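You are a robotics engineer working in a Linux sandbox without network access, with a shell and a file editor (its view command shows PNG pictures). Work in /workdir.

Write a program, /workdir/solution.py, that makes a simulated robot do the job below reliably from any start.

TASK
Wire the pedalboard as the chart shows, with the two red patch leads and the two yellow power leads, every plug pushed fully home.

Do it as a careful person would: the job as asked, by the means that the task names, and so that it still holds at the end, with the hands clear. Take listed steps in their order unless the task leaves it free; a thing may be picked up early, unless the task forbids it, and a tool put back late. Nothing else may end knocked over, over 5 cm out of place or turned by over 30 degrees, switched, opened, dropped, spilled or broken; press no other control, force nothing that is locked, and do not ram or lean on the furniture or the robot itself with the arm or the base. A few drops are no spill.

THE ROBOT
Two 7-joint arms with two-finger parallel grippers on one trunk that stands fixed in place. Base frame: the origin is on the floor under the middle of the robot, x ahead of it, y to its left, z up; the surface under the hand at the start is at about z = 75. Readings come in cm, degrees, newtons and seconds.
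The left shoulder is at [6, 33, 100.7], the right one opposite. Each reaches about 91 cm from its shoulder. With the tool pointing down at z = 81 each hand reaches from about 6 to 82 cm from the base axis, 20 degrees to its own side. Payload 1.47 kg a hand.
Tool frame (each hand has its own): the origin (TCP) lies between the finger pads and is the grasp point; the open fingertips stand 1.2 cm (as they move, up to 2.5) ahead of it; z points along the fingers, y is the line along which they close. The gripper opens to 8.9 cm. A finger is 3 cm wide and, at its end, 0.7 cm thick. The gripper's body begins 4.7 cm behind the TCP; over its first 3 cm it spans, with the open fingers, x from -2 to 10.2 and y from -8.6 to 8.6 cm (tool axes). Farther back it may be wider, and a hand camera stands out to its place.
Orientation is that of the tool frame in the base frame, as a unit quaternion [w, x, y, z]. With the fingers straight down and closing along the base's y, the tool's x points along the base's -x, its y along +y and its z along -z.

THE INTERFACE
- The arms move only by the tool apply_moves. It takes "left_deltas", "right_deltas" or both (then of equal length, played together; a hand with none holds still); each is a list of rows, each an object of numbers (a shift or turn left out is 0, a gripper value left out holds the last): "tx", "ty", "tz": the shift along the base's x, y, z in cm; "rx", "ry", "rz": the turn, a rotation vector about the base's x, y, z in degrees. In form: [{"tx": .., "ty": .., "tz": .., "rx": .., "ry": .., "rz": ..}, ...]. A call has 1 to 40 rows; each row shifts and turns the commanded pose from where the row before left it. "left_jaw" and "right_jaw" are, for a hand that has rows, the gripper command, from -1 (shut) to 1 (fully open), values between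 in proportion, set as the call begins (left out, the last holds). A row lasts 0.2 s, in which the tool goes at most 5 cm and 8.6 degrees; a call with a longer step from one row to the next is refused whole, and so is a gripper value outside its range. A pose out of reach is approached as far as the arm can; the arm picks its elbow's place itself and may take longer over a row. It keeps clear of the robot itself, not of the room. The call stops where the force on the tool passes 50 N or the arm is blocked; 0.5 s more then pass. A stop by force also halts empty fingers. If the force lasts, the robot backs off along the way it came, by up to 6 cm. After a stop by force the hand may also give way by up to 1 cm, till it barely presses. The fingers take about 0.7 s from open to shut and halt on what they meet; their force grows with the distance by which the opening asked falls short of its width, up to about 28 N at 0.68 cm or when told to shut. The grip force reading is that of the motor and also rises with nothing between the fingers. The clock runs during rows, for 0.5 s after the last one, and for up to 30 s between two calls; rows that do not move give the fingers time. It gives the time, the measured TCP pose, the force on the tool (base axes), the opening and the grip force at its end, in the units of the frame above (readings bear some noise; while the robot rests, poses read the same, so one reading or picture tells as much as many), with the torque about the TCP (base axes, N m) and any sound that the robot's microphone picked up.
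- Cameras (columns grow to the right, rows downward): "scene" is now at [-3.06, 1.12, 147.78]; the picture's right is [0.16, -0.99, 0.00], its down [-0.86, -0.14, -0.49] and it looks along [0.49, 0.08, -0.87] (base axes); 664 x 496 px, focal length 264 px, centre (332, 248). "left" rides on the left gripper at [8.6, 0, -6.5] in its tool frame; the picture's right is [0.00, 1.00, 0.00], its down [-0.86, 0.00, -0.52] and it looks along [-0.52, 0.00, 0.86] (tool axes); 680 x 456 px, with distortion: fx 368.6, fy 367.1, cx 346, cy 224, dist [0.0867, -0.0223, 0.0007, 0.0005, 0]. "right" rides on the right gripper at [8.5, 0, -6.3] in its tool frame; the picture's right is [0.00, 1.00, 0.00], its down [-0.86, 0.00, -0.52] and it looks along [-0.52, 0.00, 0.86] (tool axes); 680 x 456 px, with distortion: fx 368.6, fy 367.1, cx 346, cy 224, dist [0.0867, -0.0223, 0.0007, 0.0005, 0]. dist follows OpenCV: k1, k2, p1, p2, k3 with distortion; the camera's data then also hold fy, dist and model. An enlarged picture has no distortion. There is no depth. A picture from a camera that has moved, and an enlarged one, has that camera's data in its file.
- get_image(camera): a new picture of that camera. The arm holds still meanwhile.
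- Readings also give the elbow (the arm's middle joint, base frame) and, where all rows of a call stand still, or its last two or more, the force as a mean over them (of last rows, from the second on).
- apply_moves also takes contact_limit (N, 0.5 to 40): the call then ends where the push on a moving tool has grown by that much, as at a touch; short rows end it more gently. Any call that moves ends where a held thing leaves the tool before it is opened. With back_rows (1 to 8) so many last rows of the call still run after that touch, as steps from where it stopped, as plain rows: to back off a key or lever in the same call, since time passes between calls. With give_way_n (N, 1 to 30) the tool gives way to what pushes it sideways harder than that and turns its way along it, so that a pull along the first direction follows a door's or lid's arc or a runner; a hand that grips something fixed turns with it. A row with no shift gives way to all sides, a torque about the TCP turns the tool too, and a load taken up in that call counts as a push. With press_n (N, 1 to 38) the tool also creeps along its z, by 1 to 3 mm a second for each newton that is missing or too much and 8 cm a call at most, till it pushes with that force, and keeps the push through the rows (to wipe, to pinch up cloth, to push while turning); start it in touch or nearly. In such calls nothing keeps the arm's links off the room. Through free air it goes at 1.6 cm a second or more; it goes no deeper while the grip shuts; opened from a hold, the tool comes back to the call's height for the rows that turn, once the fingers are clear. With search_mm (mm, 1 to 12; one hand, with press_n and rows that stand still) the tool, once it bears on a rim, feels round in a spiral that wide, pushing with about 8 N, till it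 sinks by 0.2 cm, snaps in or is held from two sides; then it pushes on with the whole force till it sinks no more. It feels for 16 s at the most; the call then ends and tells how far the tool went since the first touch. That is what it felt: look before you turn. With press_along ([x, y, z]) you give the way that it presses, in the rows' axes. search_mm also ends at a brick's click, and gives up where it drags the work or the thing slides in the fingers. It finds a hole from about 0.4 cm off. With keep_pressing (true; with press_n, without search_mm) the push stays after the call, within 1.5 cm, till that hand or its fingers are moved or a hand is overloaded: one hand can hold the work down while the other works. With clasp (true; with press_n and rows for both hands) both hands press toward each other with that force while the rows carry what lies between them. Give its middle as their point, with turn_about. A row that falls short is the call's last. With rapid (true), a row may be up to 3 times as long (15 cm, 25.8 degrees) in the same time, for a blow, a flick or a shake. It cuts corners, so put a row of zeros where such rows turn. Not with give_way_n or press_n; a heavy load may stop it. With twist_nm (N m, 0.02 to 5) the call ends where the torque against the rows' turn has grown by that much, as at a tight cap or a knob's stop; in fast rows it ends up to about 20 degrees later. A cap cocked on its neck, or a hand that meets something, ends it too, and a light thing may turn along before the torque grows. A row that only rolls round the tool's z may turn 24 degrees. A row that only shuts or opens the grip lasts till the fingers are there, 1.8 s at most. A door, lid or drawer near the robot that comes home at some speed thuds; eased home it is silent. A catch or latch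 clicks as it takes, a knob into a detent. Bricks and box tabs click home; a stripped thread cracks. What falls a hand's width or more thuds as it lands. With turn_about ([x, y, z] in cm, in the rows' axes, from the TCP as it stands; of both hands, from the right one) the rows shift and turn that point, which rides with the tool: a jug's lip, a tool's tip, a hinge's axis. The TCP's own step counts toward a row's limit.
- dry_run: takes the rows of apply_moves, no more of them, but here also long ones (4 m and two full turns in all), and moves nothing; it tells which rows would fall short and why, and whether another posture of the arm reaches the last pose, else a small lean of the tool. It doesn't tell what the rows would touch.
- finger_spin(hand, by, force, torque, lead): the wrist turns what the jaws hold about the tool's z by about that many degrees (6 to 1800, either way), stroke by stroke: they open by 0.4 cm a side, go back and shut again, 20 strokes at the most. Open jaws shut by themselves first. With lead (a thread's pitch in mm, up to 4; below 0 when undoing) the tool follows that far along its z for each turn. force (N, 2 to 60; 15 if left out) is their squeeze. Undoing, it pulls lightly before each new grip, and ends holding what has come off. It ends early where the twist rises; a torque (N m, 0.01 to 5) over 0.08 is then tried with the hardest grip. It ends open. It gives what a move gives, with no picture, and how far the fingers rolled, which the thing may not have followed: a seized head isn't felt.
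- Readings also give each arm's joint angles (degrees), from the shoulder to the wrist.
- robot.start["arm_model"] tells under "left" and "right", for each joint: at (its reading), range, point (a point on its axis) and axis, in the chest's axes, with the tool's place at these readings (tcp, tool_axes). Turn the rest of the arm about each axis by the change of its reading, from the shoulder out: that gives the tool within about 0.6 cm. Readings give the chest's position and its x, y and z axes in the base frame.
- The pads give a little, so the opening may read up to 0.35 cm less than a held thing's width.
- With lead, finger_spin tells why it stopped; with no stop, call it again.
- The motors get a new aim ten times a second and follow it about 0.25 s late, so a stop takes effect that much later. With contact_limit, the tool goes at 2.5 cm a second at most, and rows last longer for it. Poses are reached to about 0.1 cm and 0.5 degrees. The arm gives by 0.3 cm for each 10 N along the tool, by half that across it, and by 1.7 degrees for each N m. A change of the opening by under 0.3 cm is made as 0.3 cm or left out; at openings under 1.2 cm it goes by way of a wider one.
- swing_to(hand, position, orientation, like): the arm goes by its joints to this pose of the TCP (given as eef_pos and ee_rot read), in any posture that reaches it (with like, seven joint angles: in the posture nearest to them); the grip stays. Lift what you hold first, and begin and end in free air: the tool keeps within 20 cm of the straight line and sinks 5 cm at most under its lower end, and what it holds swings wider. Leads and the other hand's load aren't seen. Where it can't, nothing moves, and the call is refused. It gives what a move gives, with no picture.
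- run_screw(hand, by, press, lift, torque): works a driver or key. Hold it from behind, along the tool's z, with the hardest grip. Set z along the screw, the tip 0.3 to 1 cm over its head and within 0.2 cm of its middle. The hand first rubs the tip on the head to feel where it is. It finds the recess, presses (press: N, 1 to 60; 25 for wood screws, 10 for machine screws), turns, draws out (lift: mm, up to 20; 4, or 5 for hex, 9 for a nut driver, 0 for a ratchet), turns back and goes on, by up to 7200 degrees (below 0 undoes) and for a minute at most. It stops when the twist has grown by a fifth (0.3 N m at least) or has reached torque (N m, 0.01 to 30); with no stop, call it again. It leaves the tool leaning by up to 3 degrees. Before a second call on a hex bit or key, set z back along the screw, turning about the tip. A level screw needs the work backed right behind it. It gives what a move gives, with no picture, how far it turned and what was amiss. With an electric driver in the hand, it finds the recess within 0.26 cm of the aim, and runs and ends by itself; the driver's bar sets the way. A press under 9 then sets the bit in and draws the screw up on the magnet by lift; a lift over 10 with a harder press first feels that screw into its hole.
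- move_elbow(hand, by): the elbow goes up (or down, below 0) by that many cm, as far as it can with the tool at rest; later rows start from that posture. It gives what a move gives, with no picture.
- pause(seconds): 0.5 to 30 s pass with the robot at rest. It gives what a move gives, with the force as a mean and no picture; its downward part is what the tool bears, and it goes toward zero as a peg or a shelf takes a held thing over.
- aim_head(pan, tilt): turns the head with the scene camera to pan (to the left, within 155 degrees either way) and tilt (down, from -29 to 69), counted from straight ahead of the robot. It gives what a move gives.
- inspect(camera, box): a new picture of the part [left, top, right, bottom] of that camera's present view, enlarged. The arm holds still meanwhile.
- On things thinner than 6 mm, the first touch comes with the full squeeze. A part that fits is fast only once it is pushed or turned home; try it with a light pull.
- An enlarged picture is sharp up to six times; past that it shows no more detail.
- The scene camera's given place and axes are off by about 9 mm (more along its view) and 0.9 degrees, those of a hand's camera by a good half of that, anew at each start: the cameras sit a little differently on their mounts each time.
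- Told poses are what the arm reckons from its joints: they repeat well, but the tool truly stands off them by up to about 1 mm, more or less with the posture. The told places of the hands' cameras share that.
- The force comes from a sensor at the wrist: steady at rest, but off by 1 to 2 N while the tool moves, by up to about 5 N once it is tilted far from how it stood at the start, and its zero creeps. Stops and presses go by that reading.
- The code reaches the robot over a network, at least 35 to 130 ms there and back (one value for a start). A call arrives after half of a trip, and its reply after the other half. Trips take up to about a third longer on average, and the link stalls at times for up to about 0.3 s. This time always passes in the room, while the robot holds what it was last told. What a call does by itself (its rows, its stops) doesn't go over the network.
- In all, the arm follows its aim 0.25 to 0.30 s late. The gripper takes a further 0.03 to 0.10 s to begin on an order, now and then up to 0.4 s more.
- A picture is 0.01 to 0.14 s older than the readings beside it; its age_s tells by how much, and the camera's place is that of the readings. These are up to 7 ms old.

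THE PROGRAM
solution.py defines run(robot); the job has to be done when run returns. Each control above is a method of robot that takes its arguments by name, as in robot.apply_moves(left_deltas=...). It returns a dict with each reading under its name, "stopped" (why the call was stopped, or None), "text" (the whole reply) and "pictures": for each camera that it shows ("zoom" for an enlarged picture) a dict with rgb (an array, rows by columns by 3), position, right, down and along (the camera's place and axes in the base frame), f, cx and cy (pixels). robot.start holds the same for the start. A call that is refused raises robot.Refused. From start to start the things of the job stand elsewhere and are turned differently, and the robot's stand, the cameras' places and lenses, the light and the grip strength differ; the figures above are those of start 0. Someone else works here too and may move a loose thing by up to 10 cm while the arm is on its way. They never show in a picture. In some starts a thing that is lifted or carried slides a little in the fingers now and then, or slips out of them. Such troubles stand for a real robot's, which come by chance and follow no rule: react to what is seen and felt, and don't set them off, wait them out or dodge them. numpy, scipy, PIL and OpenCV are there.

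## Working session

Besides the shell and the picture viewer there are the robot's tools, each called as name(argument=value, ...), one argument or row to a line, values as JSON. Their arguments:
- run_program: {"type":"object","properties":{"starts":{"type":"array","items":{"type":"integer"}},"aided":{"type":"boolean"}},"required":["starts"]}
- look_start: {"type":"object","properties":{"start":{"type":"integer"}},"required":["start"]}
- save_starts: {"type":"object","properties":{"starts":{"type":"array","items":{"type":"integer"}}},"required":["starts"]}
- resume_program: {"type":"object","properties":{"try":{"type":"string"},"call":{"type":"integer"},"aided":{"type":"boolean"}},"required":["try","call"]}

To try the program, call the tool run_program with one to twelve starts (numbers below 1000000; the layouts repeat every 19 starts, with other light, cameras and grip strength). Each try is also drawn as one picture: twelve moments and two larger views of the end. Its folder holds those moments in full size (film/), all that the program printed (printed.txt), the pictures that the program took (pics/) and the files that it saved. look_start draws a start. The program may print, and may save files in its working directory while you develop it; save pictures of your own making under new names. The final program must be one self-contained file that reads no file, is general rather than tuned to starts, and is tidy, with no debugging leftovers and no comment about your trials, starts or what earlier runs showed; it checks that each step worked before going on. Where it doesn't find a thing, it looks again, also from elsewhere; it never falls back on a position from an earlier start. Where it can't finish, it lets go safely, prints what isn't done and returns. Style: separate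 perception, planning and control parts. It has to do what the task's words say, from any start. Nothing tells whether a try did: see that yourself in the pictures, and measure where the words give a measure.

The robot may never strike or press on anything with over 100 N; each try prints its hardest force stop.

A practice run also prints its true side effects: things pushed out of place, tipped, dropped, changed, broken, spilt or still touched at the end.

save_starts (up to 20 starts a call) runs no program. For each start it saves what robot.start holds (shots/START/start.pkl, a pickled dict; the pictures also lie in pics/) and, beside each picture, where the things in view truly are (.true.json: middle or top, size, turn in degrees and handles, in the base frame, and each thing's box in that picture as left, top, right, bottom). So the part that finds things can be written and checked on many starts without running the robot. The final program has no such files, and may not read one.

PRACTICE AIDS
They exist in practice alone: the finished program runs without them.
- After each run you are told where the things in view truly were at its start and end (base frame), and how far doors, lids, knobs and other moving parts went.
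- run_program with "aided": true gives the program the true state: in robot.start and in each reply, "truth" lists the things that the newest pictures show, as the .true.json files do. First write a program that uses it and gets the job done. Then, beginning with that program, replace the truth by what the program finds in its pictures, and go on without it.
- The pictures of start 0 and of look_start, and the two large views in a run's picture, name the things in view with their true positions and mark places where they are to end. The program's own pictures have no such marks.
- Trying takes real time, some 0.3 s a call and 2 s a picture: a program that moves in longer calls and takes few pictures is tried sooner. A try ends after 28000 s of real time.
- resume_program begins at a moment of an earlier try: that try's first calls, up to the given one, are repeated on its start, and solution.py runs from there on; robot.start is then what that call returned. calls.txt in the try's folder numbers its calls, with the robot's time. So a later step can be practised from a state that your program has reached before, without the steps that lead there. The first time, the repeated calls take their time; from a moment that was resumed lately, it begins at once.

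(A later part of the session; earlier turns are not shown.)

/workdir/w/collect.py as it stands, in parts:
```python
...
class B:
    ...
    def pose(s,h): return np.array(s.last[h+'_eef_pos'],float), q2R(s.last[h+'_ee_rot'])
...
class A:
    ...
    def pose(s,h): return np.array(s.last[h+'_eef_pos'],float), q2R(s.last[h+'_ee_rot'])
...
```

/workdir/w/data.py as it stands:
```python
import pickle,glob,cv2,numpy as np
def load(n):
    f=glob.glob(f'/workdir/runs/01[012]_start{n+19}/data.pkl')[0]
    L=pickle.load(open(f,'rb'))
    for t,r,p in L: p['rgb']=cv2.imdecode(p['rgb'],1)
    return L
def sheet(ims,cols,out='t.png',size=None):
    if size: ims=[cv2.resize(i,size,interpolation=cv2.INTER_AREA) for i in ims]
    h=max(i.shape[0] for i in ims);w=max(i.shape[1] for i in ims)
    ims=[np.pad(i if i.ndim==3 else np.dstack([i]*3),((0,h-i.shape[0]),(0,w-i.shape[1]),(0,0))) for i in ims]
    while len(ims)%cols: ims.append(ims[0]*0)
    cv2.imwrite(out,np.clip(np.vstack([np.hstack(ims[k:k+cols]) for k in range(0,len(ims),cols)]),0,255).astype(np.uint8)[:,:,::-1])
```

View /workdir/w/t.png

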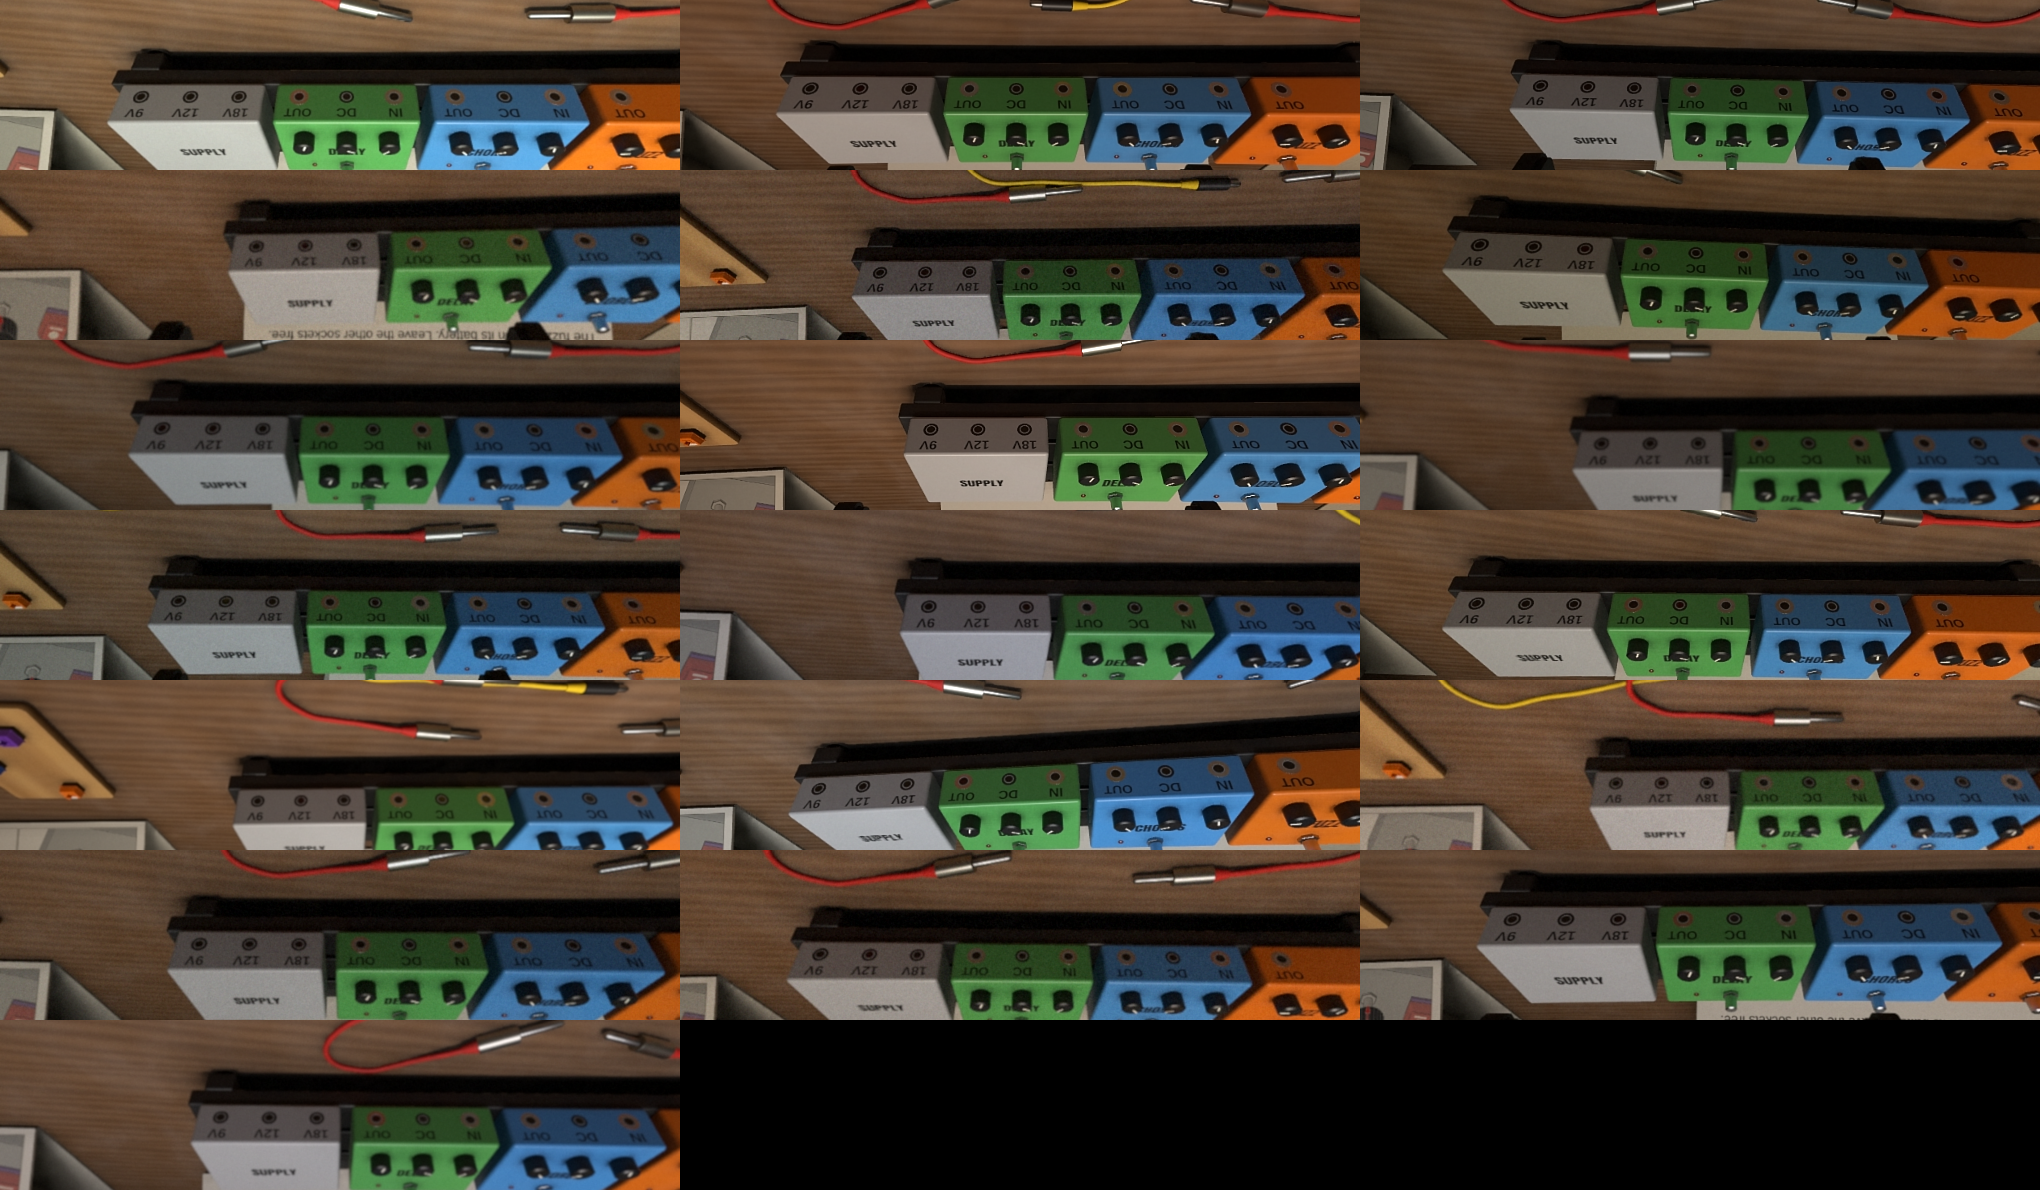

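View /workdir/w/t2.png

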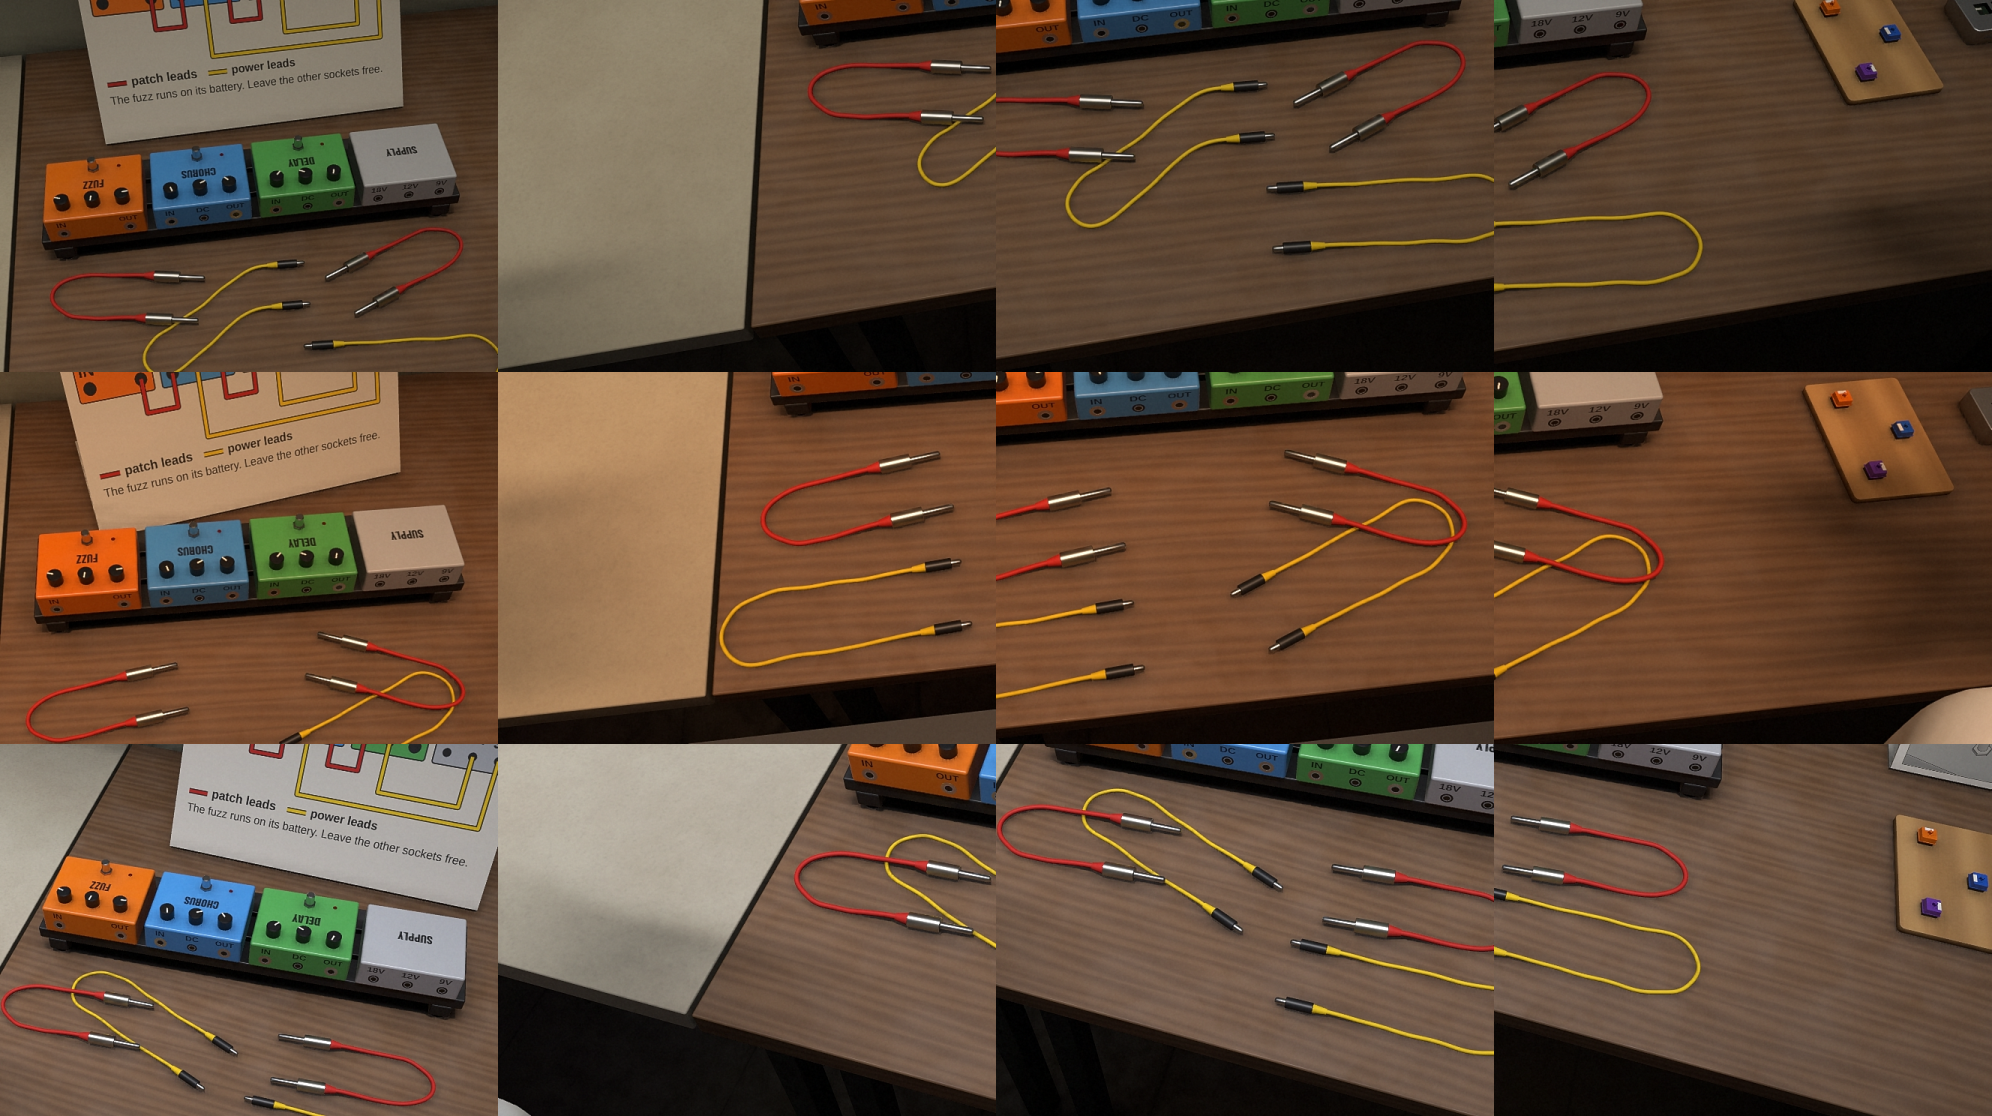

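```bash
mkdir -p /workdir/src; cd /workdir/src; cat > a_geometry.py <<'E'
"""Wire a pedalboard as its chart shows, with two red patch leads and two yellow power leads.

The file has four parts: geometry, perception (pictures to facts), planning (facts to the next
step) and control (steps to motions). Lengths are in cm, angles in degrees, forces in newtons.
"""
import itertools
from dataclasses import dataclass, field, replace

import cv2
import numpy as np
from scipy import ndimage, optimize, sparse
from scipy.sparse import csgraph
from scipy.spatial.transform import Rotation

# ======================================================================================
# Geometry: the parts of the job, frames and cameras
# ======================================================================================

UP = np.array([0.0, 0.0, 1.0])
HANDS = ("left", "right")
SIDE = {"left": 1, "right": -1}
TABLE_Z = 75.0


@dataclass(frozen=True)
class Kind:
    """A kind of lead: the sizes of its plugs, its cable and the socket that takes it."""
    colour: str
    shaft: float
    shaft_radius: float
    barrel: float
    radius: float
    boot: float
    cable: float
    rings: tuple


JACK = Kind("red", 3.0, 0.3175, 3.0, 0.7, 1.2, 24.0, (0.36, 0.78))
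POWER = Kind("yellow", 1.0, 0.275, 2.4, 0.5, 1.2, 39.0, (0.33, 0.44, 0.62))
KINDS = (JACK, POWER)

# Sockets from left to right: place along the board's front (left is positive) and kind.
SOCKETS = {
    "fuzz IN": (22.4, JACK), "fuzz OUT": (14.8, JACK),
    "chorus IN": (10.0, JACK), "chorus DC": (6.2, POWER), "chorus OUT": (2.4, JACK),
    "delay IN": (-2.4, JACK), "delay DC": (-6.2, POWER), "delay OUT": (-10.0, JACK),
    "supply 18V": (-14.8, POWER), "supply 12V": (-18.6, POWER), "supply 9V": (-22.4, POWER),
}
SOCKET_HEIGHT = 5.4
PEDAL_PITCH = 12.4
PEDAL_HEIGHT = 8.0
KNOB_HEIGHT = 9.4
BOARD_HALF_LENGTH = 25.4
BOARD_DEPTH = 12.2


def unit(vector):
    return vector / np.maximum(np.linalg.norm(vector, axis=-1, keepdims=True), 1e-9)


def heading(yaw, pitch=0.0):
    """Unit vector with that compass angle and that rise."""
    yaw, pitch = np.radians(np.broadcast_arrays(yaw, pitch))
    return np.stack([np.cos(yaw) * np.cos(pitch), np.sin(yaw) * np.cos(pitch), np.sin(pitch)], -1)


def yaw_of(vector):
    return np.degrees(np.arctan2(vector[..., 1], vector[..., 0]))


def wrap(angle):
    return (angle + 180.0) % 360.0 - 180.0


def gap(a, b):
    """Level distance between points."""
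    return np.linalg.norm((np.asarray(a) - b)[..., :2], axis=-1)


@dataclass(frozen=True)
class Board:
    """The board's frame: u runs out of its front, v to the left, h up from the table."""
    x: float
    y: float
    table: float
    yaw: float

    @property
    def inward(self):
        return heading(self.yaw)

    def at(self, u, v, h=0.0):
        u, v, h = (np.asarray(c, float)[..., None] for c in (u, v, h))
        origin = np.array([self.x, self.y, self.table])
        return origin - u * self.inward + v * heading(self.yaw + 90) + h * UP

    def local(self, points):
        axes = np.array([-self.inward, heading(self.yaw + 90), UP])
        return (points - np.array([self.x, self.y, self.table])) @ axes.T

    def socket(self, name):
        return self.at(0.0, SOCKETS[name][0], SOCKET_HEIGHT)

    def moved_from(self, other):
        return max(gap(self.at(0, v), other.at(0, v)) for v in (-22.0, 22.0))


class View:
    """A picture with its camera; `mount` is the camera's shift and turn from its told pose."""

    def __init__(self, picture, mount=np.zeros(6)):
        self.picture = picture
        self.rgb = picture["rgb"]
        axes = np.array([picture["right"], picture["down"], picture["along"]], float).T
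        self.position = np.array(picture["position"], float) + axes @ mount[:3]
        self.axes = axes @ Rotation.from_rotvec(mount[3:], degrees=True).as_matrix()
        self.focal = np.array([picture["f"], picture.get("fy", picture["f"])], float)
        self.centre = np.array([picture["cx"], picture["cy"]], float)
        self.distortion = picture.get("dist", (0.0,) * 5)
        self.size = np.array(self.rgb.shape[1::-1])

    def project(self, points):
        local = (points - self.position) @ self.axes
        depth = np.maximum(local[..., 2], 1e-3)
        x, y = np.clip(local[..., 0] / depth, -1.8, 1.8), np.clip(local[..., 1] / depth, -1.8, 1.8)
        k1, k2, p1, p2, k3 = self.distortion
        r = x * x + y * y
        gain = 1 + r * (k1 + r * (k2 + r * k3))
        bent = [x * gain + 2 * p1 * x * y + p2 * (r + 2 * x * x),
                y * gain + 2 * p2 * x * y + p1 * (r + 2 * y * y)]
        return np.stack(bent, -1) * self.focal + self.centre

    def margin(self, points):
        """How far inside the picture the points fall, in pixels."""
        pixels = self.project(points)
        return np.minimum(pixels, self.size - 1 - pixels).min(-1)

    def sample(self, points):
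        """The colours seen at a two-dimensional grid of points."""
        pixels = self.project(points).astype(np.float32)
        colours = cv2.remap(self.rgb.astype(np.float32), pixels[..., 0], pixels[..., 1],
                            cv2.INTER_CUBIC, borderMode=cv2.BORDER_REPLICATE)
        return np.clip(colours, 0, 255)

    def box(self, points):
        """The part of the picture that holds the points."""
        pixels = self.project(np.reshape(points, (-1, 3)))
        low = np.clip(pixels.min(0), 0, self.size - 20)
        return [int(c) for c in np.r_[low, np.clip(pixels.max(0), low + 20, self.size)]]

    def onto(self, points, z):
        """Where the lines of sight through the points meet the level plane at z."""
        rays = points - self.position
        return self.position + rays * ((z - self.position[2]) / rays[..., 2:])


E
cat > b_board.py <<'E'
# ======================================================================================
# Perception: the board, its sockets and the cameras' mounts
# ======================================================================================

def colour_blobs(rgb, least):
    """Masks of the orange, blue and green patches of a picture, one list for each colour."""
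    hue, saturation, value = cv2.split(cv2.cvtColor(rgb.astype(np.float32), cv2.COLOR_RGB2HSV))
    blobs = []
    for low, high, rich in ((8, 38, 0.72), (175, 235, 0.17), (70, 160, 0.28)):
        mask = (hue > low) & (hue < high) & (saturation > rich) & (value > 25)
        labels, count = ndimage.label(ndimage.binary_opening(mask, np.ones((3, 3))))
        sizes = np.bincount(labels.ravel(), minlength=count + 1)
        blobs.append([labels == k for k in range(1, count + 1) if sizes[k] >= least])
    return blobs


def find_board(view):
    """The rough pose of the board from its row of orange, blue and green pedals, or None."""
    step = 0.25
    x, y = np.meshgrid(np.arange(90, 20, -step), np.arange(70, -70, -step), indexing="ij")
    plane = np.dstack([x, y, np.full_like(x, TABLE_Z + PEDAL_HEIGHT)])
    top = view.sample(plane) * (view.margin(plane) > 0)[..., None]
    middles = [[np.array(cv2.minAreaRect(plane[blob][:, :2].astype(np.float32))[0])
                for blob in blobs if blob.sum() * step ** 2 < 200]
               for blobs in colour_blobs(top, 40 / step ** 2)]
    rows = [(orange, blue, green) for orange, blue, green in itertools.product(*middles)
            if abs(gap(orange, green) - 2 * PEDAL_PITCH) + gap(orange + green, 2 * blue) < 4.5]
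    if not rows:
        return None
    orange, blue, green = min(rows, key=lambda row: row[1][0])
    yaw = wrap(yaw_of(orange - green) - 90)
    middle = Board(*(orange + blue + green) / 3, TABLE_Z, yaw)
    return Board(*middle.at(3.3, -PEDAL_PITCH / 2), yaw)


def ring_scores(image, step):
    """For each kind of socket, how well its rings fit round each pixel (-1 to 1)."""
    smooth = cv2.GaussianBlur(np.sqrt(image + 4), (0, 0), 1.0)
    gx, gy = cv2.Sobel(smooth, -1, 1, 0) / 8, cv2.Sobel(smooth, -1, 0, 1) / 8
    even, odd = (gx * gx - gy * gy).sum(-1), (2 * gx * gy).sum(-1)
    norm = np.hypot(even, odd) + 0.01
    reach = int(0.9 / step)
    y, x = np.mgrid[-reach:reach + 1, -reach:reach + 1]
    radius, angle = np.hypot(x, y), np.arctan2(y, x)
    scores = {}
    for kind in KINDS:
        weight = sum(np.exp(-0.5 * (radius - ring / step) ** 2) / ring for ring in kind.rings)
        weight /= weight.sum()
        scores[kind] = (cv2.filter2D(even / norm, -1, weight * np.cos(2 * angle))
                        + cv2.filter2D(odd / norm, -1, weight * np.sin(2 * angle)))
    return scores


def find_sockets(view, board, slack):
    """Pixels of the open sockets, by name; the row is sought within `slack` of its place."""
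    step, half = 0.03, 0.25 + min(slack, 2.0) / 4
    names = [name for name in SOCKETS if view.margin(board.socket(name)) > 12]
    if not names:
        return {}
    span = int((slack + half + 1.0) / step)
    offsets = np.arange(-span, span + 1) * step
    scores = {}
    for name in names:
        place, kind = SOCKETS[name]
        patch = board.at(0.0, place + offsets[None, :], SOCKET_HEIGHT + offsets[:, None])
        scores[name] = ring_scores(view.sample(patch), step)[kind] * (view.margin(patch) > 8)
    near = int(half / step)
    votes = sum(np.maximum(ndimage.maximum_filter(score, 2 * near + 1) - 0.15, 0)
                for score in scores.values())
    votes = ndimage.gaussian_filter(votes, near / 2)
    votes *= np.maximum(abs(offsets[None, :]), abs(offsets[:, None])) <= slack
    row, column = np.unravel_index(votes.argmax(), votes.shape)
    found = {}
    for name, score in scores.items():
        window = score[row - near:row + near + 1, column - near:column + near + 1]
        if window.size and window.max() > 0.27:
            i, j = ndimage.center_of_mass(np.maximum(window - 0.8 * window.max(), 0))
            dv, dh = (column - near + j - span) * step, (row - near + i - span) * step
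            found[name] = view.project(board.at(0.0, SOCKETS[name][0] + dv, SOCKET_HEIGHT + dh))
    return found


def socket_misses(sightings, board, mount):
    """Errors of (picture, socket pixels) pairs against a board pose, in mm at the socket."""
    misses = [np.zeros((0, 2))]
    for picture, found in sightings:
        if found:
            view = View(picture, mount)
            points = np.array([board.socket(name) for name in found])
            scale = 10 * np.linalg.norm(points - view.position, axis=1)[:, None] / view.focal
            misses.append((view.project(points) - list(found.values())) * scale)
    return np.concatenate(misses)


@dataclass
class Fit:
    """A board pose and camera mount, with the number of socket sightings that bear them out."""
    board: Board
    mount: np.ndarray
    support: int


def fit_sockets(pictures, board, mount, board_play, mount_play, slacks):
    """Fit the board pose and a camera's mount to the sockets in that camera's pictures.

    The two plays say how far each number may be expected to lie from the value given.
    """
    start = np.r_[board.x, board.y, board.table, board.yaw, mount]
    play = np.r_[board_play, mount_play]
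    change = np.zeros(10)

    def unpack(change):
        values = start + change * play
        return Board(*values[:4]), values[4:]

    for slack in slacks:
        board, mount = unpack(change)
        sightings = [(p, find_sockets(View(p, mount), board, slack)) for p in pictures]
        for outlier in (slack, 0.2):
            change = optimize.least_squares(
                lambda c: np.r_[socket_misses(sightings, *unpack(c)).ravel(), 0.15 * c],
                change, loss="cauchy", f_scale=1.5 * outlier).x
    board, mount = unpack(change)
    misses = np.linalg.norm(socket_misses(sightings, board, mount), axis=1)
    return Fit(board, mount, int((misses < 0.7).sum()))


E
cat > ../w/t5.py <<'E'
import sys,time; sys.path.insert(0,'/workdir/w')
from data import *
for f in ('a_geometry','b_board'): exec(open(f'/workdir/src/{f}.py').read())
np.set_printoptions(precision=2,suppress=True,linewidth=200)
out={}
for n in range(19):
    L=load(n);t0=time.time()
    b0=find_board(View(L[0][2]))
    tiles=[p for t,r,p in L if t=='tile']
    f0=fit_sockets(tiles,b0,np.zeros(6),[3,3,0,3],np.zeros(6),(2.5,.5))
    F={}
    for h in HANDS:
        F[h]=fit_sockets([p for t,r,p in L if t=='cal_'+h],f0.board,np.zeros(6),[3,3,.5,3],[.6,.6,1,.6,.6,.6],(3,.4))
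    l,r=F['left'].board,F['right'].board
    bm=Board((l.x+r.x)/2,(l.y+r.y)/2,(l.table+r.table)/2,(l.yaw+r.yaw)/2)
    fs=fit_sockets(tiles,bm,np.zeros(6),np.zeros(4),[.9,.9,1.5,.9,.9,.9],(3,.4))
    tb=[t for _,rr,_ in L for t in rr['truth'] if t['name']=='pedalboard'][0]
    print(n,f0.support,F['left'].support,F['right'].support,fs.support,'L-R',np.array([l.x-r.x,l.y-r.y,l.table-r.table,l.yaw-r.yaw]),'tab %.2f'%bm.table,'err',bm.at(-6.1,0)[:2]-tb['centre'][:2],'%.1f'%(bm.yaw-90-tb['yaw']),F['left'].mount,fs.mount,'%.1fs'%(time.time()-t0))
    out[n]=dict(board=(bm.x,bm.y,bm.table,bm.yaw),left=F['left'].mount,right=F['right'].mount,scene=fs.mount)
pickle.dump(out,open('/workdir/w/cal19.pkl','wb'))
E
python3 ../w/t5.py
```

```text
0 2 36 50 8 L-R [ 0.17 -0.07 -0.13  0.15] tab 75.07 err [-0.01  0.06] -0.2 [ 0.18  0.14  0.12 -0.27  0.35 -0.15] [-0.55  0.09 -1.13 -0.05  0.17 -0.27] 7.0s
1 6 37 50 11 L-R [ 0.24 -0.   -0.   -0.05] tab 75.01 err [-0.04  0.  ] -0.2 [-0.04  0.26 -0.7   0.64  0.04 -0.28] [ 0.38  0.09 -0.77 -0.16  0.57  0.62] 7.6s
2 2 42 51 13 L-R [-0.06  0.03 -0.06 -0.12] tab 75.00 err [-0.06 -0.02] 0.4 [ 0.17  0.15 -0.55 -0.74 -0.63 -0.04] [-0.21 -0.07  1.34  0.04 -0.36 -0.09] 7.5s
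3 2 27 22 3 L-R [ 0.09  1.58 -0.02  0.67] tab 72.34 err [-0.13  0.05] -0.4 [ 0.61 -1.53  0.87  0.5  -0.38 -0.07] [-6.49  0.29 -1.1  -1.03  2.53 -0.75] 7.8s
4 8 41 49 12 L-R [ 0.02 -0.28 -0.01 -0.32] tab 74.95 err [-0.1   0.01] 0.3 [-0.41 -0.1   0.73 -0.31 -0.03  0.11] [ 0.02 -0.25  1.11  0.32 -0.28 -1.19] 7.0s
5 4 37 50 15 L-R [-0.05  0.23  0.04  0.1 ] tab 75.04 err [0.01 0.02] 0.3 [-0.39 -0.57 -0.45  0.3   0.29  0.13] [-0.18 -0.05  1.57  0.03  0.48  0.76] 7.2s
6 3 39 49 10 L-R [-0.09  0.06 -0.1  -0.02] tab 75.05 err [-0.06  0.04] 0.3 [ 0.23 -0.12 -0.21 -0.56 -0.17  0.18] [ 0.19  0.18  0.2  -0.26  0.92  0.29] 7.2s
7 14 46 42 14 L-R [0.02 0.12 0.02 0.1 ] tab 75.07 err [ 0.07 -0.06] 0.4 [ 0.45  0.42  0.54 -0.26  0.24  0.2 ] [ 0.01  0.02 -0.25 -0.03  0.15  0.08] 7.1s
8 8 47 38 12 L-R [-0.11 -0.03 -0.03  0.14] tab 75.07 err [-0.05 -0.04] 0.4 [-0.11 -0.05  0.42  0.08 -0.11 -0.47] [ 0.18 -0.01  0.31 -0.03  0.11 -0.7 ] 7.3s
9 1 40 52 11 L-R [-0.16 -0.09 -0.07 -0.22] tab 75.04 err [-0.13 -0.02] 0.2 [ 0.44 -0.01 -0.    0.28  0.21  0.4 ] [-0.11  0.18 -2.69 -0.17 -0.33  0.39] 7.5s
10 2 48 39 12 L-R [-0.14  0.08 -0.02 -0.07] tab 74.98 err [-0.06  0.06] -0.3 [ 0.03 -0.06  0.73  0.11 -0.15  0.31] [ 0.73 -0.09  1.79  0.23  0.61  0.84] 7.1s
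11 1 34 52 11 L-R [0.04 0.06 0.08 0.15] tab 75.06 err [-0.03  0.07] 0.3 [-0.18  0.2  -0.24 -0.64 -0.25 -0.66] [ 0.86  0.13 -1.88 -0.16  0.79 -0.16] 7.0s
12 1 3 25 0 L-R [ -8.31   0.61 -11.4   -9.17] tab 69.39 err [-4.32 -0.27] -4.7 [  4.88 -12.31   7.27   0.57  -8.46   5.97] [0. 0. 0. 0. 0. 0.] 8.6s
13 6 33 47 11 L-R [ 0.08 -0.09 -0.04 -0.28] tab 75.04 err [-0.05  0.04] 0.6 [ 0.17  0.06 -0.6   0.07 -0.69 -0.15] [ 0.66  0.19 -0.96 -0.28 -0.05 -1.21] 7.7s
14 2 49 42 9 L-R [ 0.15 -0.04 -0.21 -0.09] tab 75.01 err [-0.    0.02] -0.1 [-0.12  0.04 -0.34 -0.13  0.17  0.48] [-0.09 -0.18 -1.12  0.27  0.98  0.5 ] 7.3s
15 2 38 45 0 L-R [ 0.19 -0.27  0.17 -0.21] tab 75.17 err [-0.08  0.04] -0.4 [ 0.31  0.24 -0.02 -0.49 -0.18 -0.23] [ 0. -0. -0.  0. -0.  0.] 7.5s
16 3 38 51 8 L-R [ 0.01  0.05 -0.14 -0.23] tab 75.04 err [-0.04  0.03] -0.2 [ 0.26  0.26 -0.57 -0.11 -0.72 -0.62] [-0.32 -0.16 -0.78  0.28 -0.09  0.73] 6.7s
17 1 6 6 0 L-R [-2.53  3.89 14.14 20.61] tab 76.99 err [ 7.77 -1.8 ] 0.8 [-6.6  10.58 -2.72  1.02 14.98 -5.98] [0. 0. 0. 0. 0. 0.] 7.3s
18 5 46 43 11 L-R [ 0.09  0.07 -0.05  0.13] tab 75.07 err [-0.02 -0.01] 0.1 [ 0.    0.19 -1.36  0.02  0.43  0.32] [ 0.85  0.07 -1.29 -0.28 -0.78  0.74] 7.3s
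```

```bash
cd /workdir/w; cat > t6.py <<'E'
import sys,time; sys.path.insert(0,'/workdir/w')
from data import *
for f in ('a_geometry','b_board'): exec(open(f'/workdir/src/{f}.py').read())
np.set_printoptions(precision=2,suppress=True,linewidth=200)
ims=[]
for n in (3,12,15,17):
    L=load(n)
    tb=[t for _,rr,_ in L for t in rr['truth'] if t['name']=='pedalboard'][0]
    b=Board(*tb['centre'][:2],75,tb['yaw']+90);b=Board(*b.at(6.1,0),b.yaw)
    b0=find_board(View(L[0][2]));print(b,b0)
    for p in [[p for t,r,p in L if t=='tile'][1],[p for t,r,p in L if t=='cal_left'][0]]:
        v=View(p);vv=np.arange(26,-26,-.03);hh=np.arange(9,2,-.03)
        P=b.at(0,vv[None],hh[:,None]);im=v.sample(P);sc=ring_scores(im,.03)
        im=np.clip(im*1.5,0,255).astype(np.uint8)
        for k,col in ((JACK,(255,0,0)),(POWER,(255,255,0))):
            s=sc[k];m=(s==ndimage.maximum_filter(s,31))&(s>.2)
            for i,j in zip(*np.nonzero(m)): cv2.circle(im,(int(j),int(i)),2,col,-1);cv2.putText(im,'%.2f'%s[i,j],(int(j)-20,int(i)+(45 if k is JACK else 62)),0,.55,col,1)
        ims.append(im)
sheet(ims,1)
E
python3 t6.py
```

```text
Board(x=np.float64(52.300929059546014), y=np.float64(13.693540320732572), table=np.float64(75.0), yaw=1.0) Board(x=np.float64(54.411830005668), y=np.float64(14.36621528102143), table=np.float64(75.0), yaw=np.float64(-1.128834796660641))
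Board(x=np.float64(59.20092905954601), y=np.float64(9.09354032073257), table=np.float64(75.0), yaw=1.0) Board(x=np.float64(55.26963629351692), y=np.float64(8.465384221520079), table=np.float64(75.0), yaw=np.float64(1.6453261967897674))
Board(x=np.float64(55.6083598379971), y=np.float64(1.2807506669180428), table=np.float64(75.0), yaw=3.0) Board(x=np.float64(56.66357958244164), y=np.float64(0.8667150083797335), table=np.float64(75.0), yaw=np.float64(-0.9966622665965303))
Board(x=np.float64(51.4083598379971), y=np.float64(-2.1807506669180428), table=np.float64(75.0), yaw=-3.0) Board(x=np.float64(54.031615595571324), y=np.float64(-2.1943359553337123), table=np.float64(75.0), yaw=np.float64(-3.672792162259043))
```

View /workdir/w/t.png

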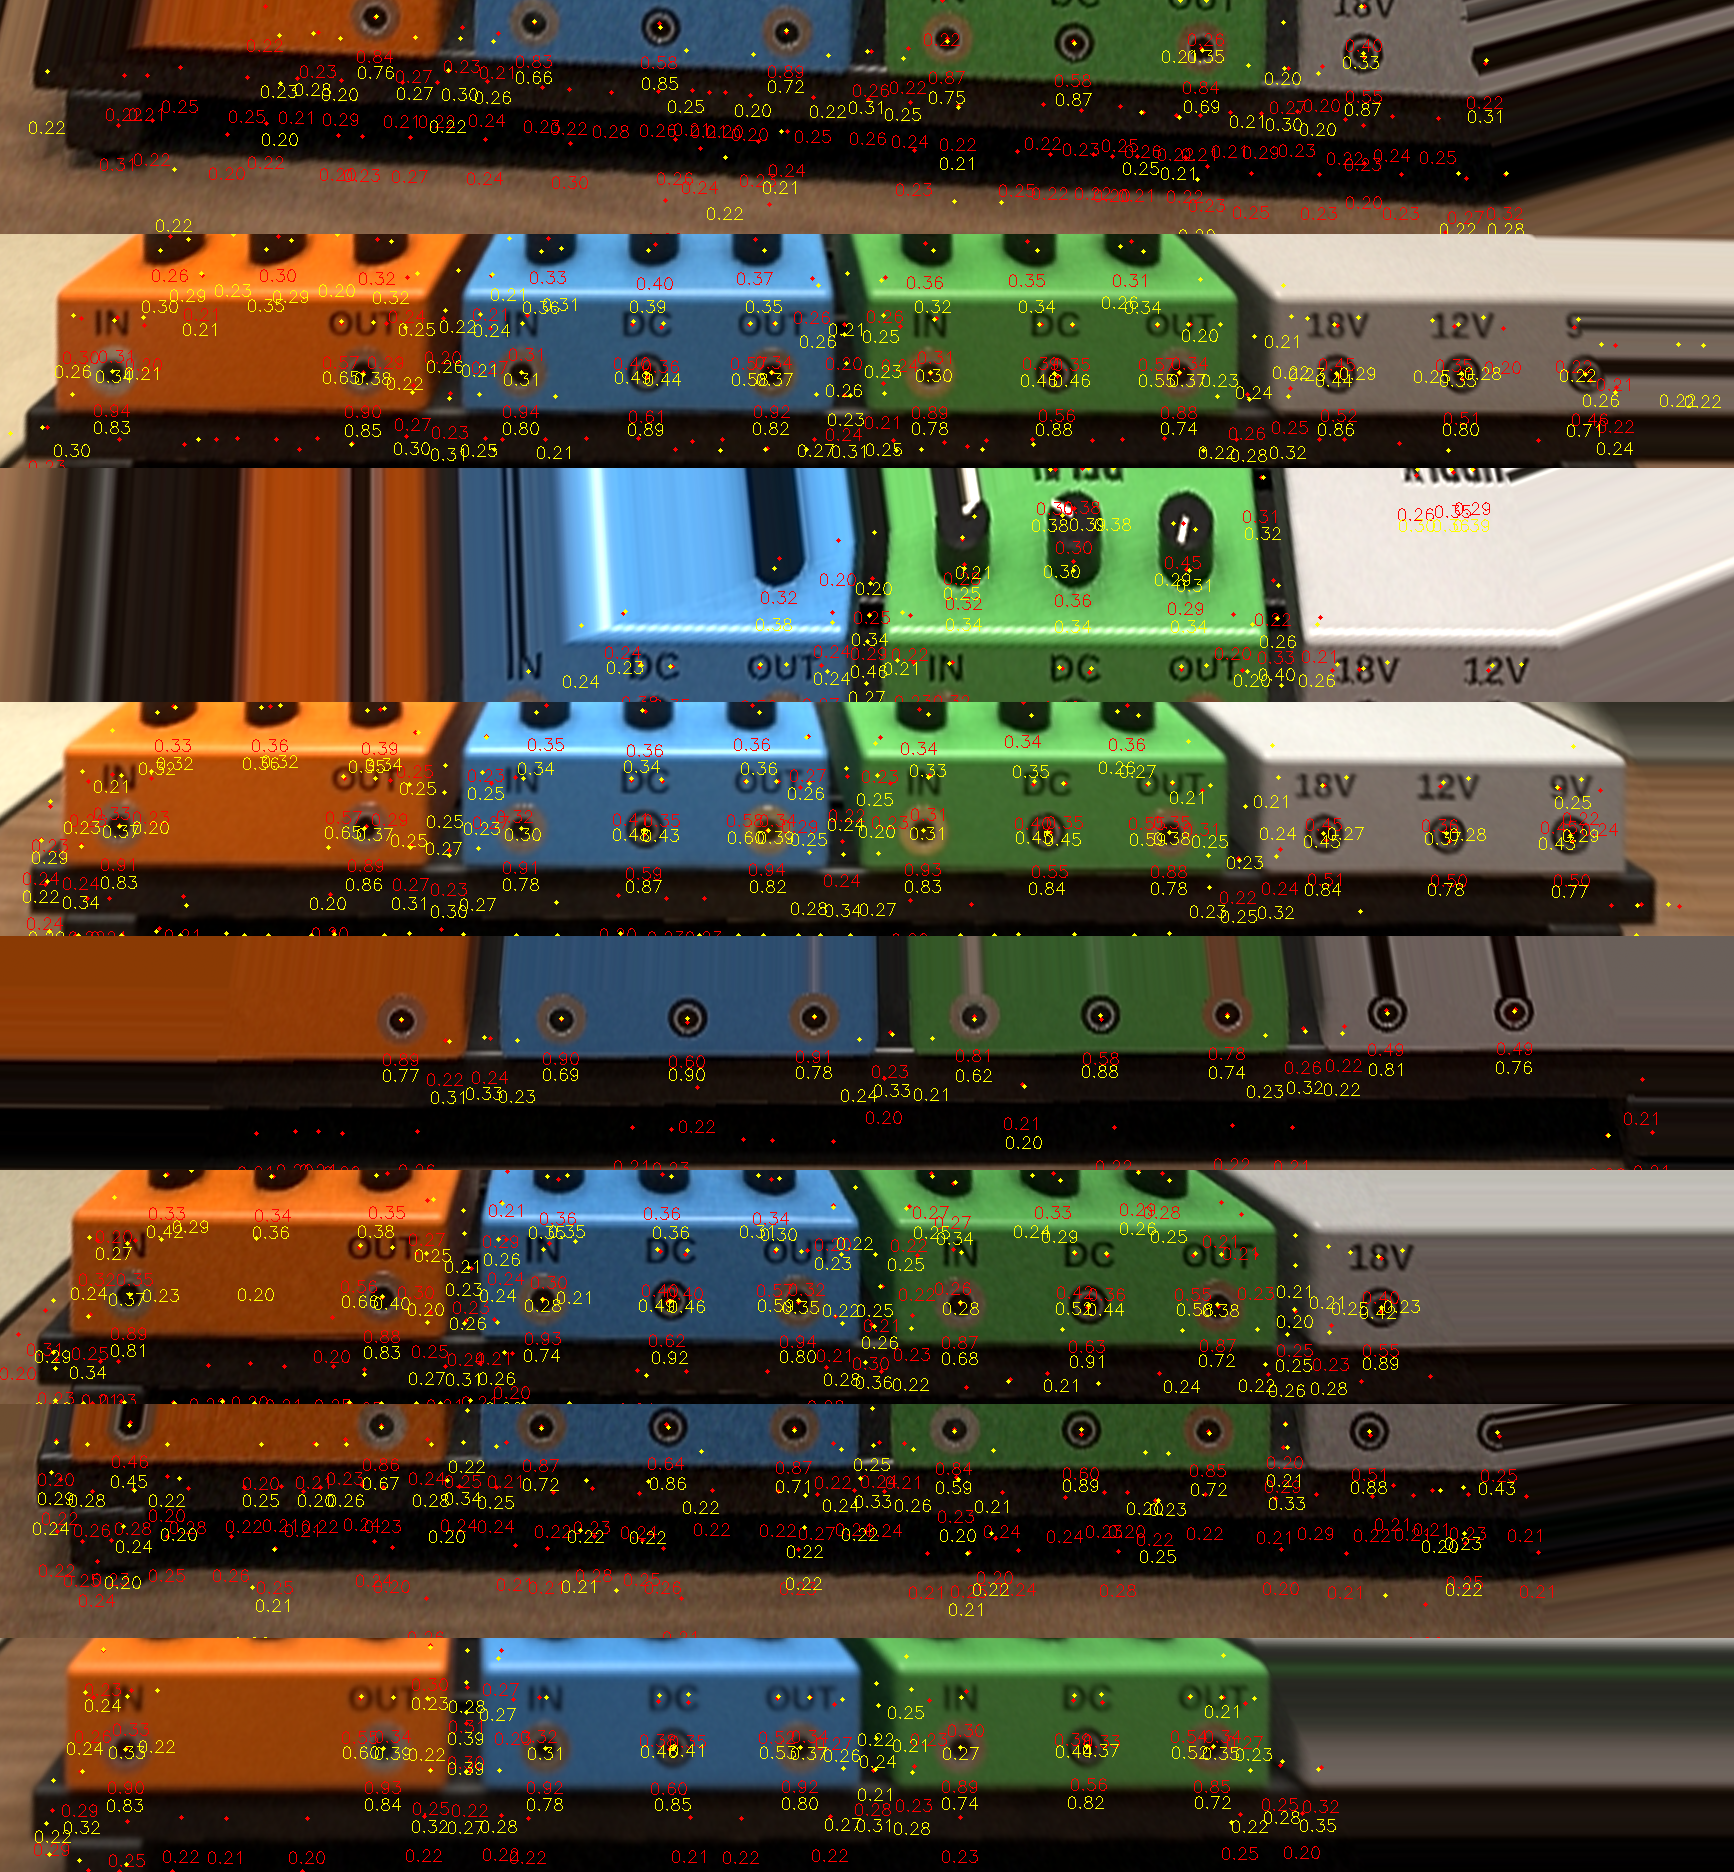

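```bash
cd /workdir/src; python3 - <<'E'
s=open('b_board.py').read()
a=s.index('def find_sockets');b=s.index('def socket_misses')
s=s[:a]+'''def find_rings(view, board, slack):
    """The sockets seen on the board's front, each as its kind and v + ih from the row's middle."""
    step = 0.03
    v = np.arange(-24 - slack, 24 + slack, step)
    h = np.arange(-1.2 - slack, 1.2 + slack, step)
    front = board.at(0.0, v[None, :], SOCKET_HEIGHT + h[:, None])
    scores = ring_scores(view.sample(front), step)
    best = np.maximum(scores[JACK], scores[POWER]) * (view.margin(front) > 10)
    labels, _ = ndimage.label(best > 0.55)
    rings = []
    for rows, columns in ndimage.find_objects(labels):
        peak = best[rows, columns]
        if peak.max() > 0.68:
            i, j = ndimage.center_of_mass(np.maximum(peak - 0.8 * peak.max(), 0))
            kind = max(KINDS, key=lambda k: scores[k][rows, columns].max())
            rings.append((kind, complex(v[columns.start] + j * step, h[rows.start] + i * step)))
    return rings


def find_sockets(view, board, slack):
    """Pixels of the open sockets, by name; each is sought within `slack` of its place."""
    matches = [(name, place, seen) for kind, seen in find_rings(view, board, slack)
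               for name, (place, wanted) in SOCKETS.items()
               if kind is wanted and abs(seen - place) < slack]
    if slack > 1:
        rows = [[]]
        for (_, place_a, a), (_, place_b, b) in itertools.combinations(matches, 2):
            if abs(place_a - place_b) > 4 and abs((a - b) / (place_a - place_b) - 1) < 0.16:
                scale = (a - b) / (place_a - place_b)
                rows.append([m for m in matches if abs(a + scale * (m[1] - place_a) - m[2]) < 0.35])
        matches = max(rows, key=lambda row: sum(1 - 0.02 * abs(m[2] - m[1]) for m in row))
        matches = matches if len(matches) >= 4 else []
    return {name: view.project(board.at(0.0, seen.real, SOCKET_HEIGHT + seen.imag))
            for name, _, seen in matches}


'''+s[b:]
s=s.replace("for outlier in (slack, 0.2):","for outlier in (3 * slack, 0.3):").replace("f_scale=1.5 * outlier","f_scale=outlier")
open('b_board.py','w').write(s)
s=open('../w/t5.py').read()
s=s.replace("[3,3,0,3],np.zeros(6),(2.5,.5))","[3,3,0,3],[0,0,1.5,0,0,1],(7,.6))").replace("(3,.4))\n    l,r","(6,.5))\n    l,r").replace("[.9,.9,1.5,.9,.9,.9],(3,.4)","[.6,.6,1.2,.9,.9,.9],(7,.5)")
open('../w/t5.py','w').write(s)
E
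python3 ../w/t5.py
```

```text
0 10 35 48 10 L-R [ 0.17 -0.06 -0.11  0.12] tab 75.07 err [-0.01  0.06] -0.2 [ 0.18  0.16  0.1  -0.27  0.35 -0.15] [-0.49  0.06 -1.15 -0.07  0.13 -0.28] 8.1s
1 11 37 49 11 L-R [ 0.24  0.    0.01 -0.09] tab 75.01 err [-0.04  0.  ] -0.2 [-0.04  0.26 -0.7   0.63  0.04 -0.27] [ 0.39  0.03 -0.78 -0.2   0.57  0.62] 8.2s
2 13 42 51 13 L-R [-0.06  0.03 -0.06 -0.12] tab 75.00 err [-0.06 -0.02] 0.4 [ 0.17  0.15 -0.55 -0.75 -0.63 -0.04] [-0.18 -0.04  1.35  0.07 -0.38 -0.08] 8.1s
3 12 45 22 12 L-R [ 0.07 -0.08  0.01  0.02] tab 74.96 err [-0.05  0.05] -0.2 [-0.25  0.48 -0.63  0.05 -0.35  0.03] [-0.36  0.1   2.4  -0.95  0.28 -1.06] 7.7s
4 13 41 49 13 L-R [ 0.02 -0.28 -0.01 -0.33] tab 74.95 err [-0.1   0.01] 0.3 [-0.41 -0.1   0.73 -0.31 -0.03  0.12] [-0.   -0.14  1.12  0.39 -0.25 -1.2 ] 7.7s
5 16 37 50 16 L-R [-0.05  0.23  0.03  0.1 ] tab 75.04 err [0.01 0.02] 0.3 [-0.39 -0.58 -0.45  0.3   0.28  0.14] [-0.2  -0.03  1.58  0.05  0.5   0.77] 8.6s
6 12 39 42 12 L-R [-0.08  0.06 -0.09  0.01] tab 75.05 err [-0.05  0.03] 0.3 [ 0.23 -0.13 -0.22 -0.58 -0.17  0.16] [ 0.23  0.09  0.19 -0.32  0.9   0.27] 8.0s
7 14 44 42 14 L-R [0.01 0.12 0.01 0.09] tab 75.06 err [ 0.07 -0.06] 0.4 [ 0.46  0.41  0.55 -0.25  0.23  0.22] [ 0.01  0.02 -0.24 -0.03  0.14  0.1 ] 7.7s
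8 12 47 30 12 L-R [-0.12 -0.03 -0.06  0.18] tab 75.08 err [-0.05 -0.04] 0.4 [-0.12 -0.05  0.42  0.07 -0.11 -0.47] [ 0.16 -0.    0.29 -0.01  0.12 -0.69] 8.1s
9 12 40 46 12 L-R [-0.16 -0.09 -0.02 -0.26] tab 75.02 err [-0.13 -0.01] 0.2 [ 0.44 -0.01 -0.01  0.27  0.21  0.41] [-0.04  0.1  -2.69 -0.23 -0.37  0.38] 8.1s
10 12 48 38 12 L-R [-0.14  0.08 -0.02 -0.07] tab 74.97 err [-0.06  0.06] -0.3 [ 0.03 -0.06  0.73  0.1  -0.15  0.31] [ 0.7  -0.02  1.8   0.28  0.62  0.84] 8.5s
11 11 35 52 11 L-R [0.05 0.06 0.09 0.18] tab 75.06 err [-0.03  0.07] 0.3 [-0.17  0.2  -0.25 -0.65 -0.26 -0.67] [ 0.79  0.04 -1.88 -0.21  0.83 -0.16] 8.4s
12 12 51 42 12 L-R [ 0.16  0.   -0.13  0.09] tab 75.07 err [0.03 0.02] 0.3 [-0.51 -0.14 -0.97 -0.48 -0.05 -0.5 ] [-0.26 -0.34 -1.13  1.24  0.43 -0.64] 8.1s
13 11 33 45 11 L-R [ 0.08 -0.09 -0.04 -0.28] tab 75.03 err [-0.05  0.04] 0.6 [ 0.17  0.06 -0.6   0.07 -0.69 -0.15] [ 0.6   0.09 -0.96 -0.34 -0.02 -1.2 ] 8.7s
14 9 49 38 9 L-R [ 0.15 -0.04 -0.23 -0.07] tab 75.01 err [-0.    0.02] -0.1 [-0.12  0.03 -0.34 -0.14  0.18  0.48] [-0.14 -0.1  -1.14  0.33  1.01  0.5 ] 8.3s
15 0 38 40 0 L-R [ 0.2  -0.27  0.21 -0.25] tab 75.14 err [-0.08  0.04] -0.4 [ 0.31  0.24 -0.02 -0.5  -0.19 -0.22] [0. 0. 0. 0. 0. 0.] 7.9s
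16 11 37 47 11 L-R [ 0.    0.07 -0.16 -0.24] tab 75.04 err [-0.04  0.04] -0.2 [ 0.27  0.26 -0.57 -0.09 -0.72 -0.62] [-0.24 -0.08 -0.78  0.34 -0.15  0.73] 8.2s
17 13 36 41 13 L-R [ 0.02  0.14 -0.12 -0.11] tab 75.00 err [-0.   -0.03] 0.2 [ 0.62 -0.3   0.51  0.07 -0.57 -0.05] [ 0.67  0.25  2.3  -0.91 -0.53 -0.38] 8.0s
18 11 44 37 11 L-R [ 0.09  0.07 -0.01  0.06] tab 75.04 err [-0.02 -0.01] 0.1 [ 0.    0.19 -1.36  0.01  0.43  0.33] [ 0.85  0.02 -1.28 -0.32 -0.77  0.73] 7.5s
```

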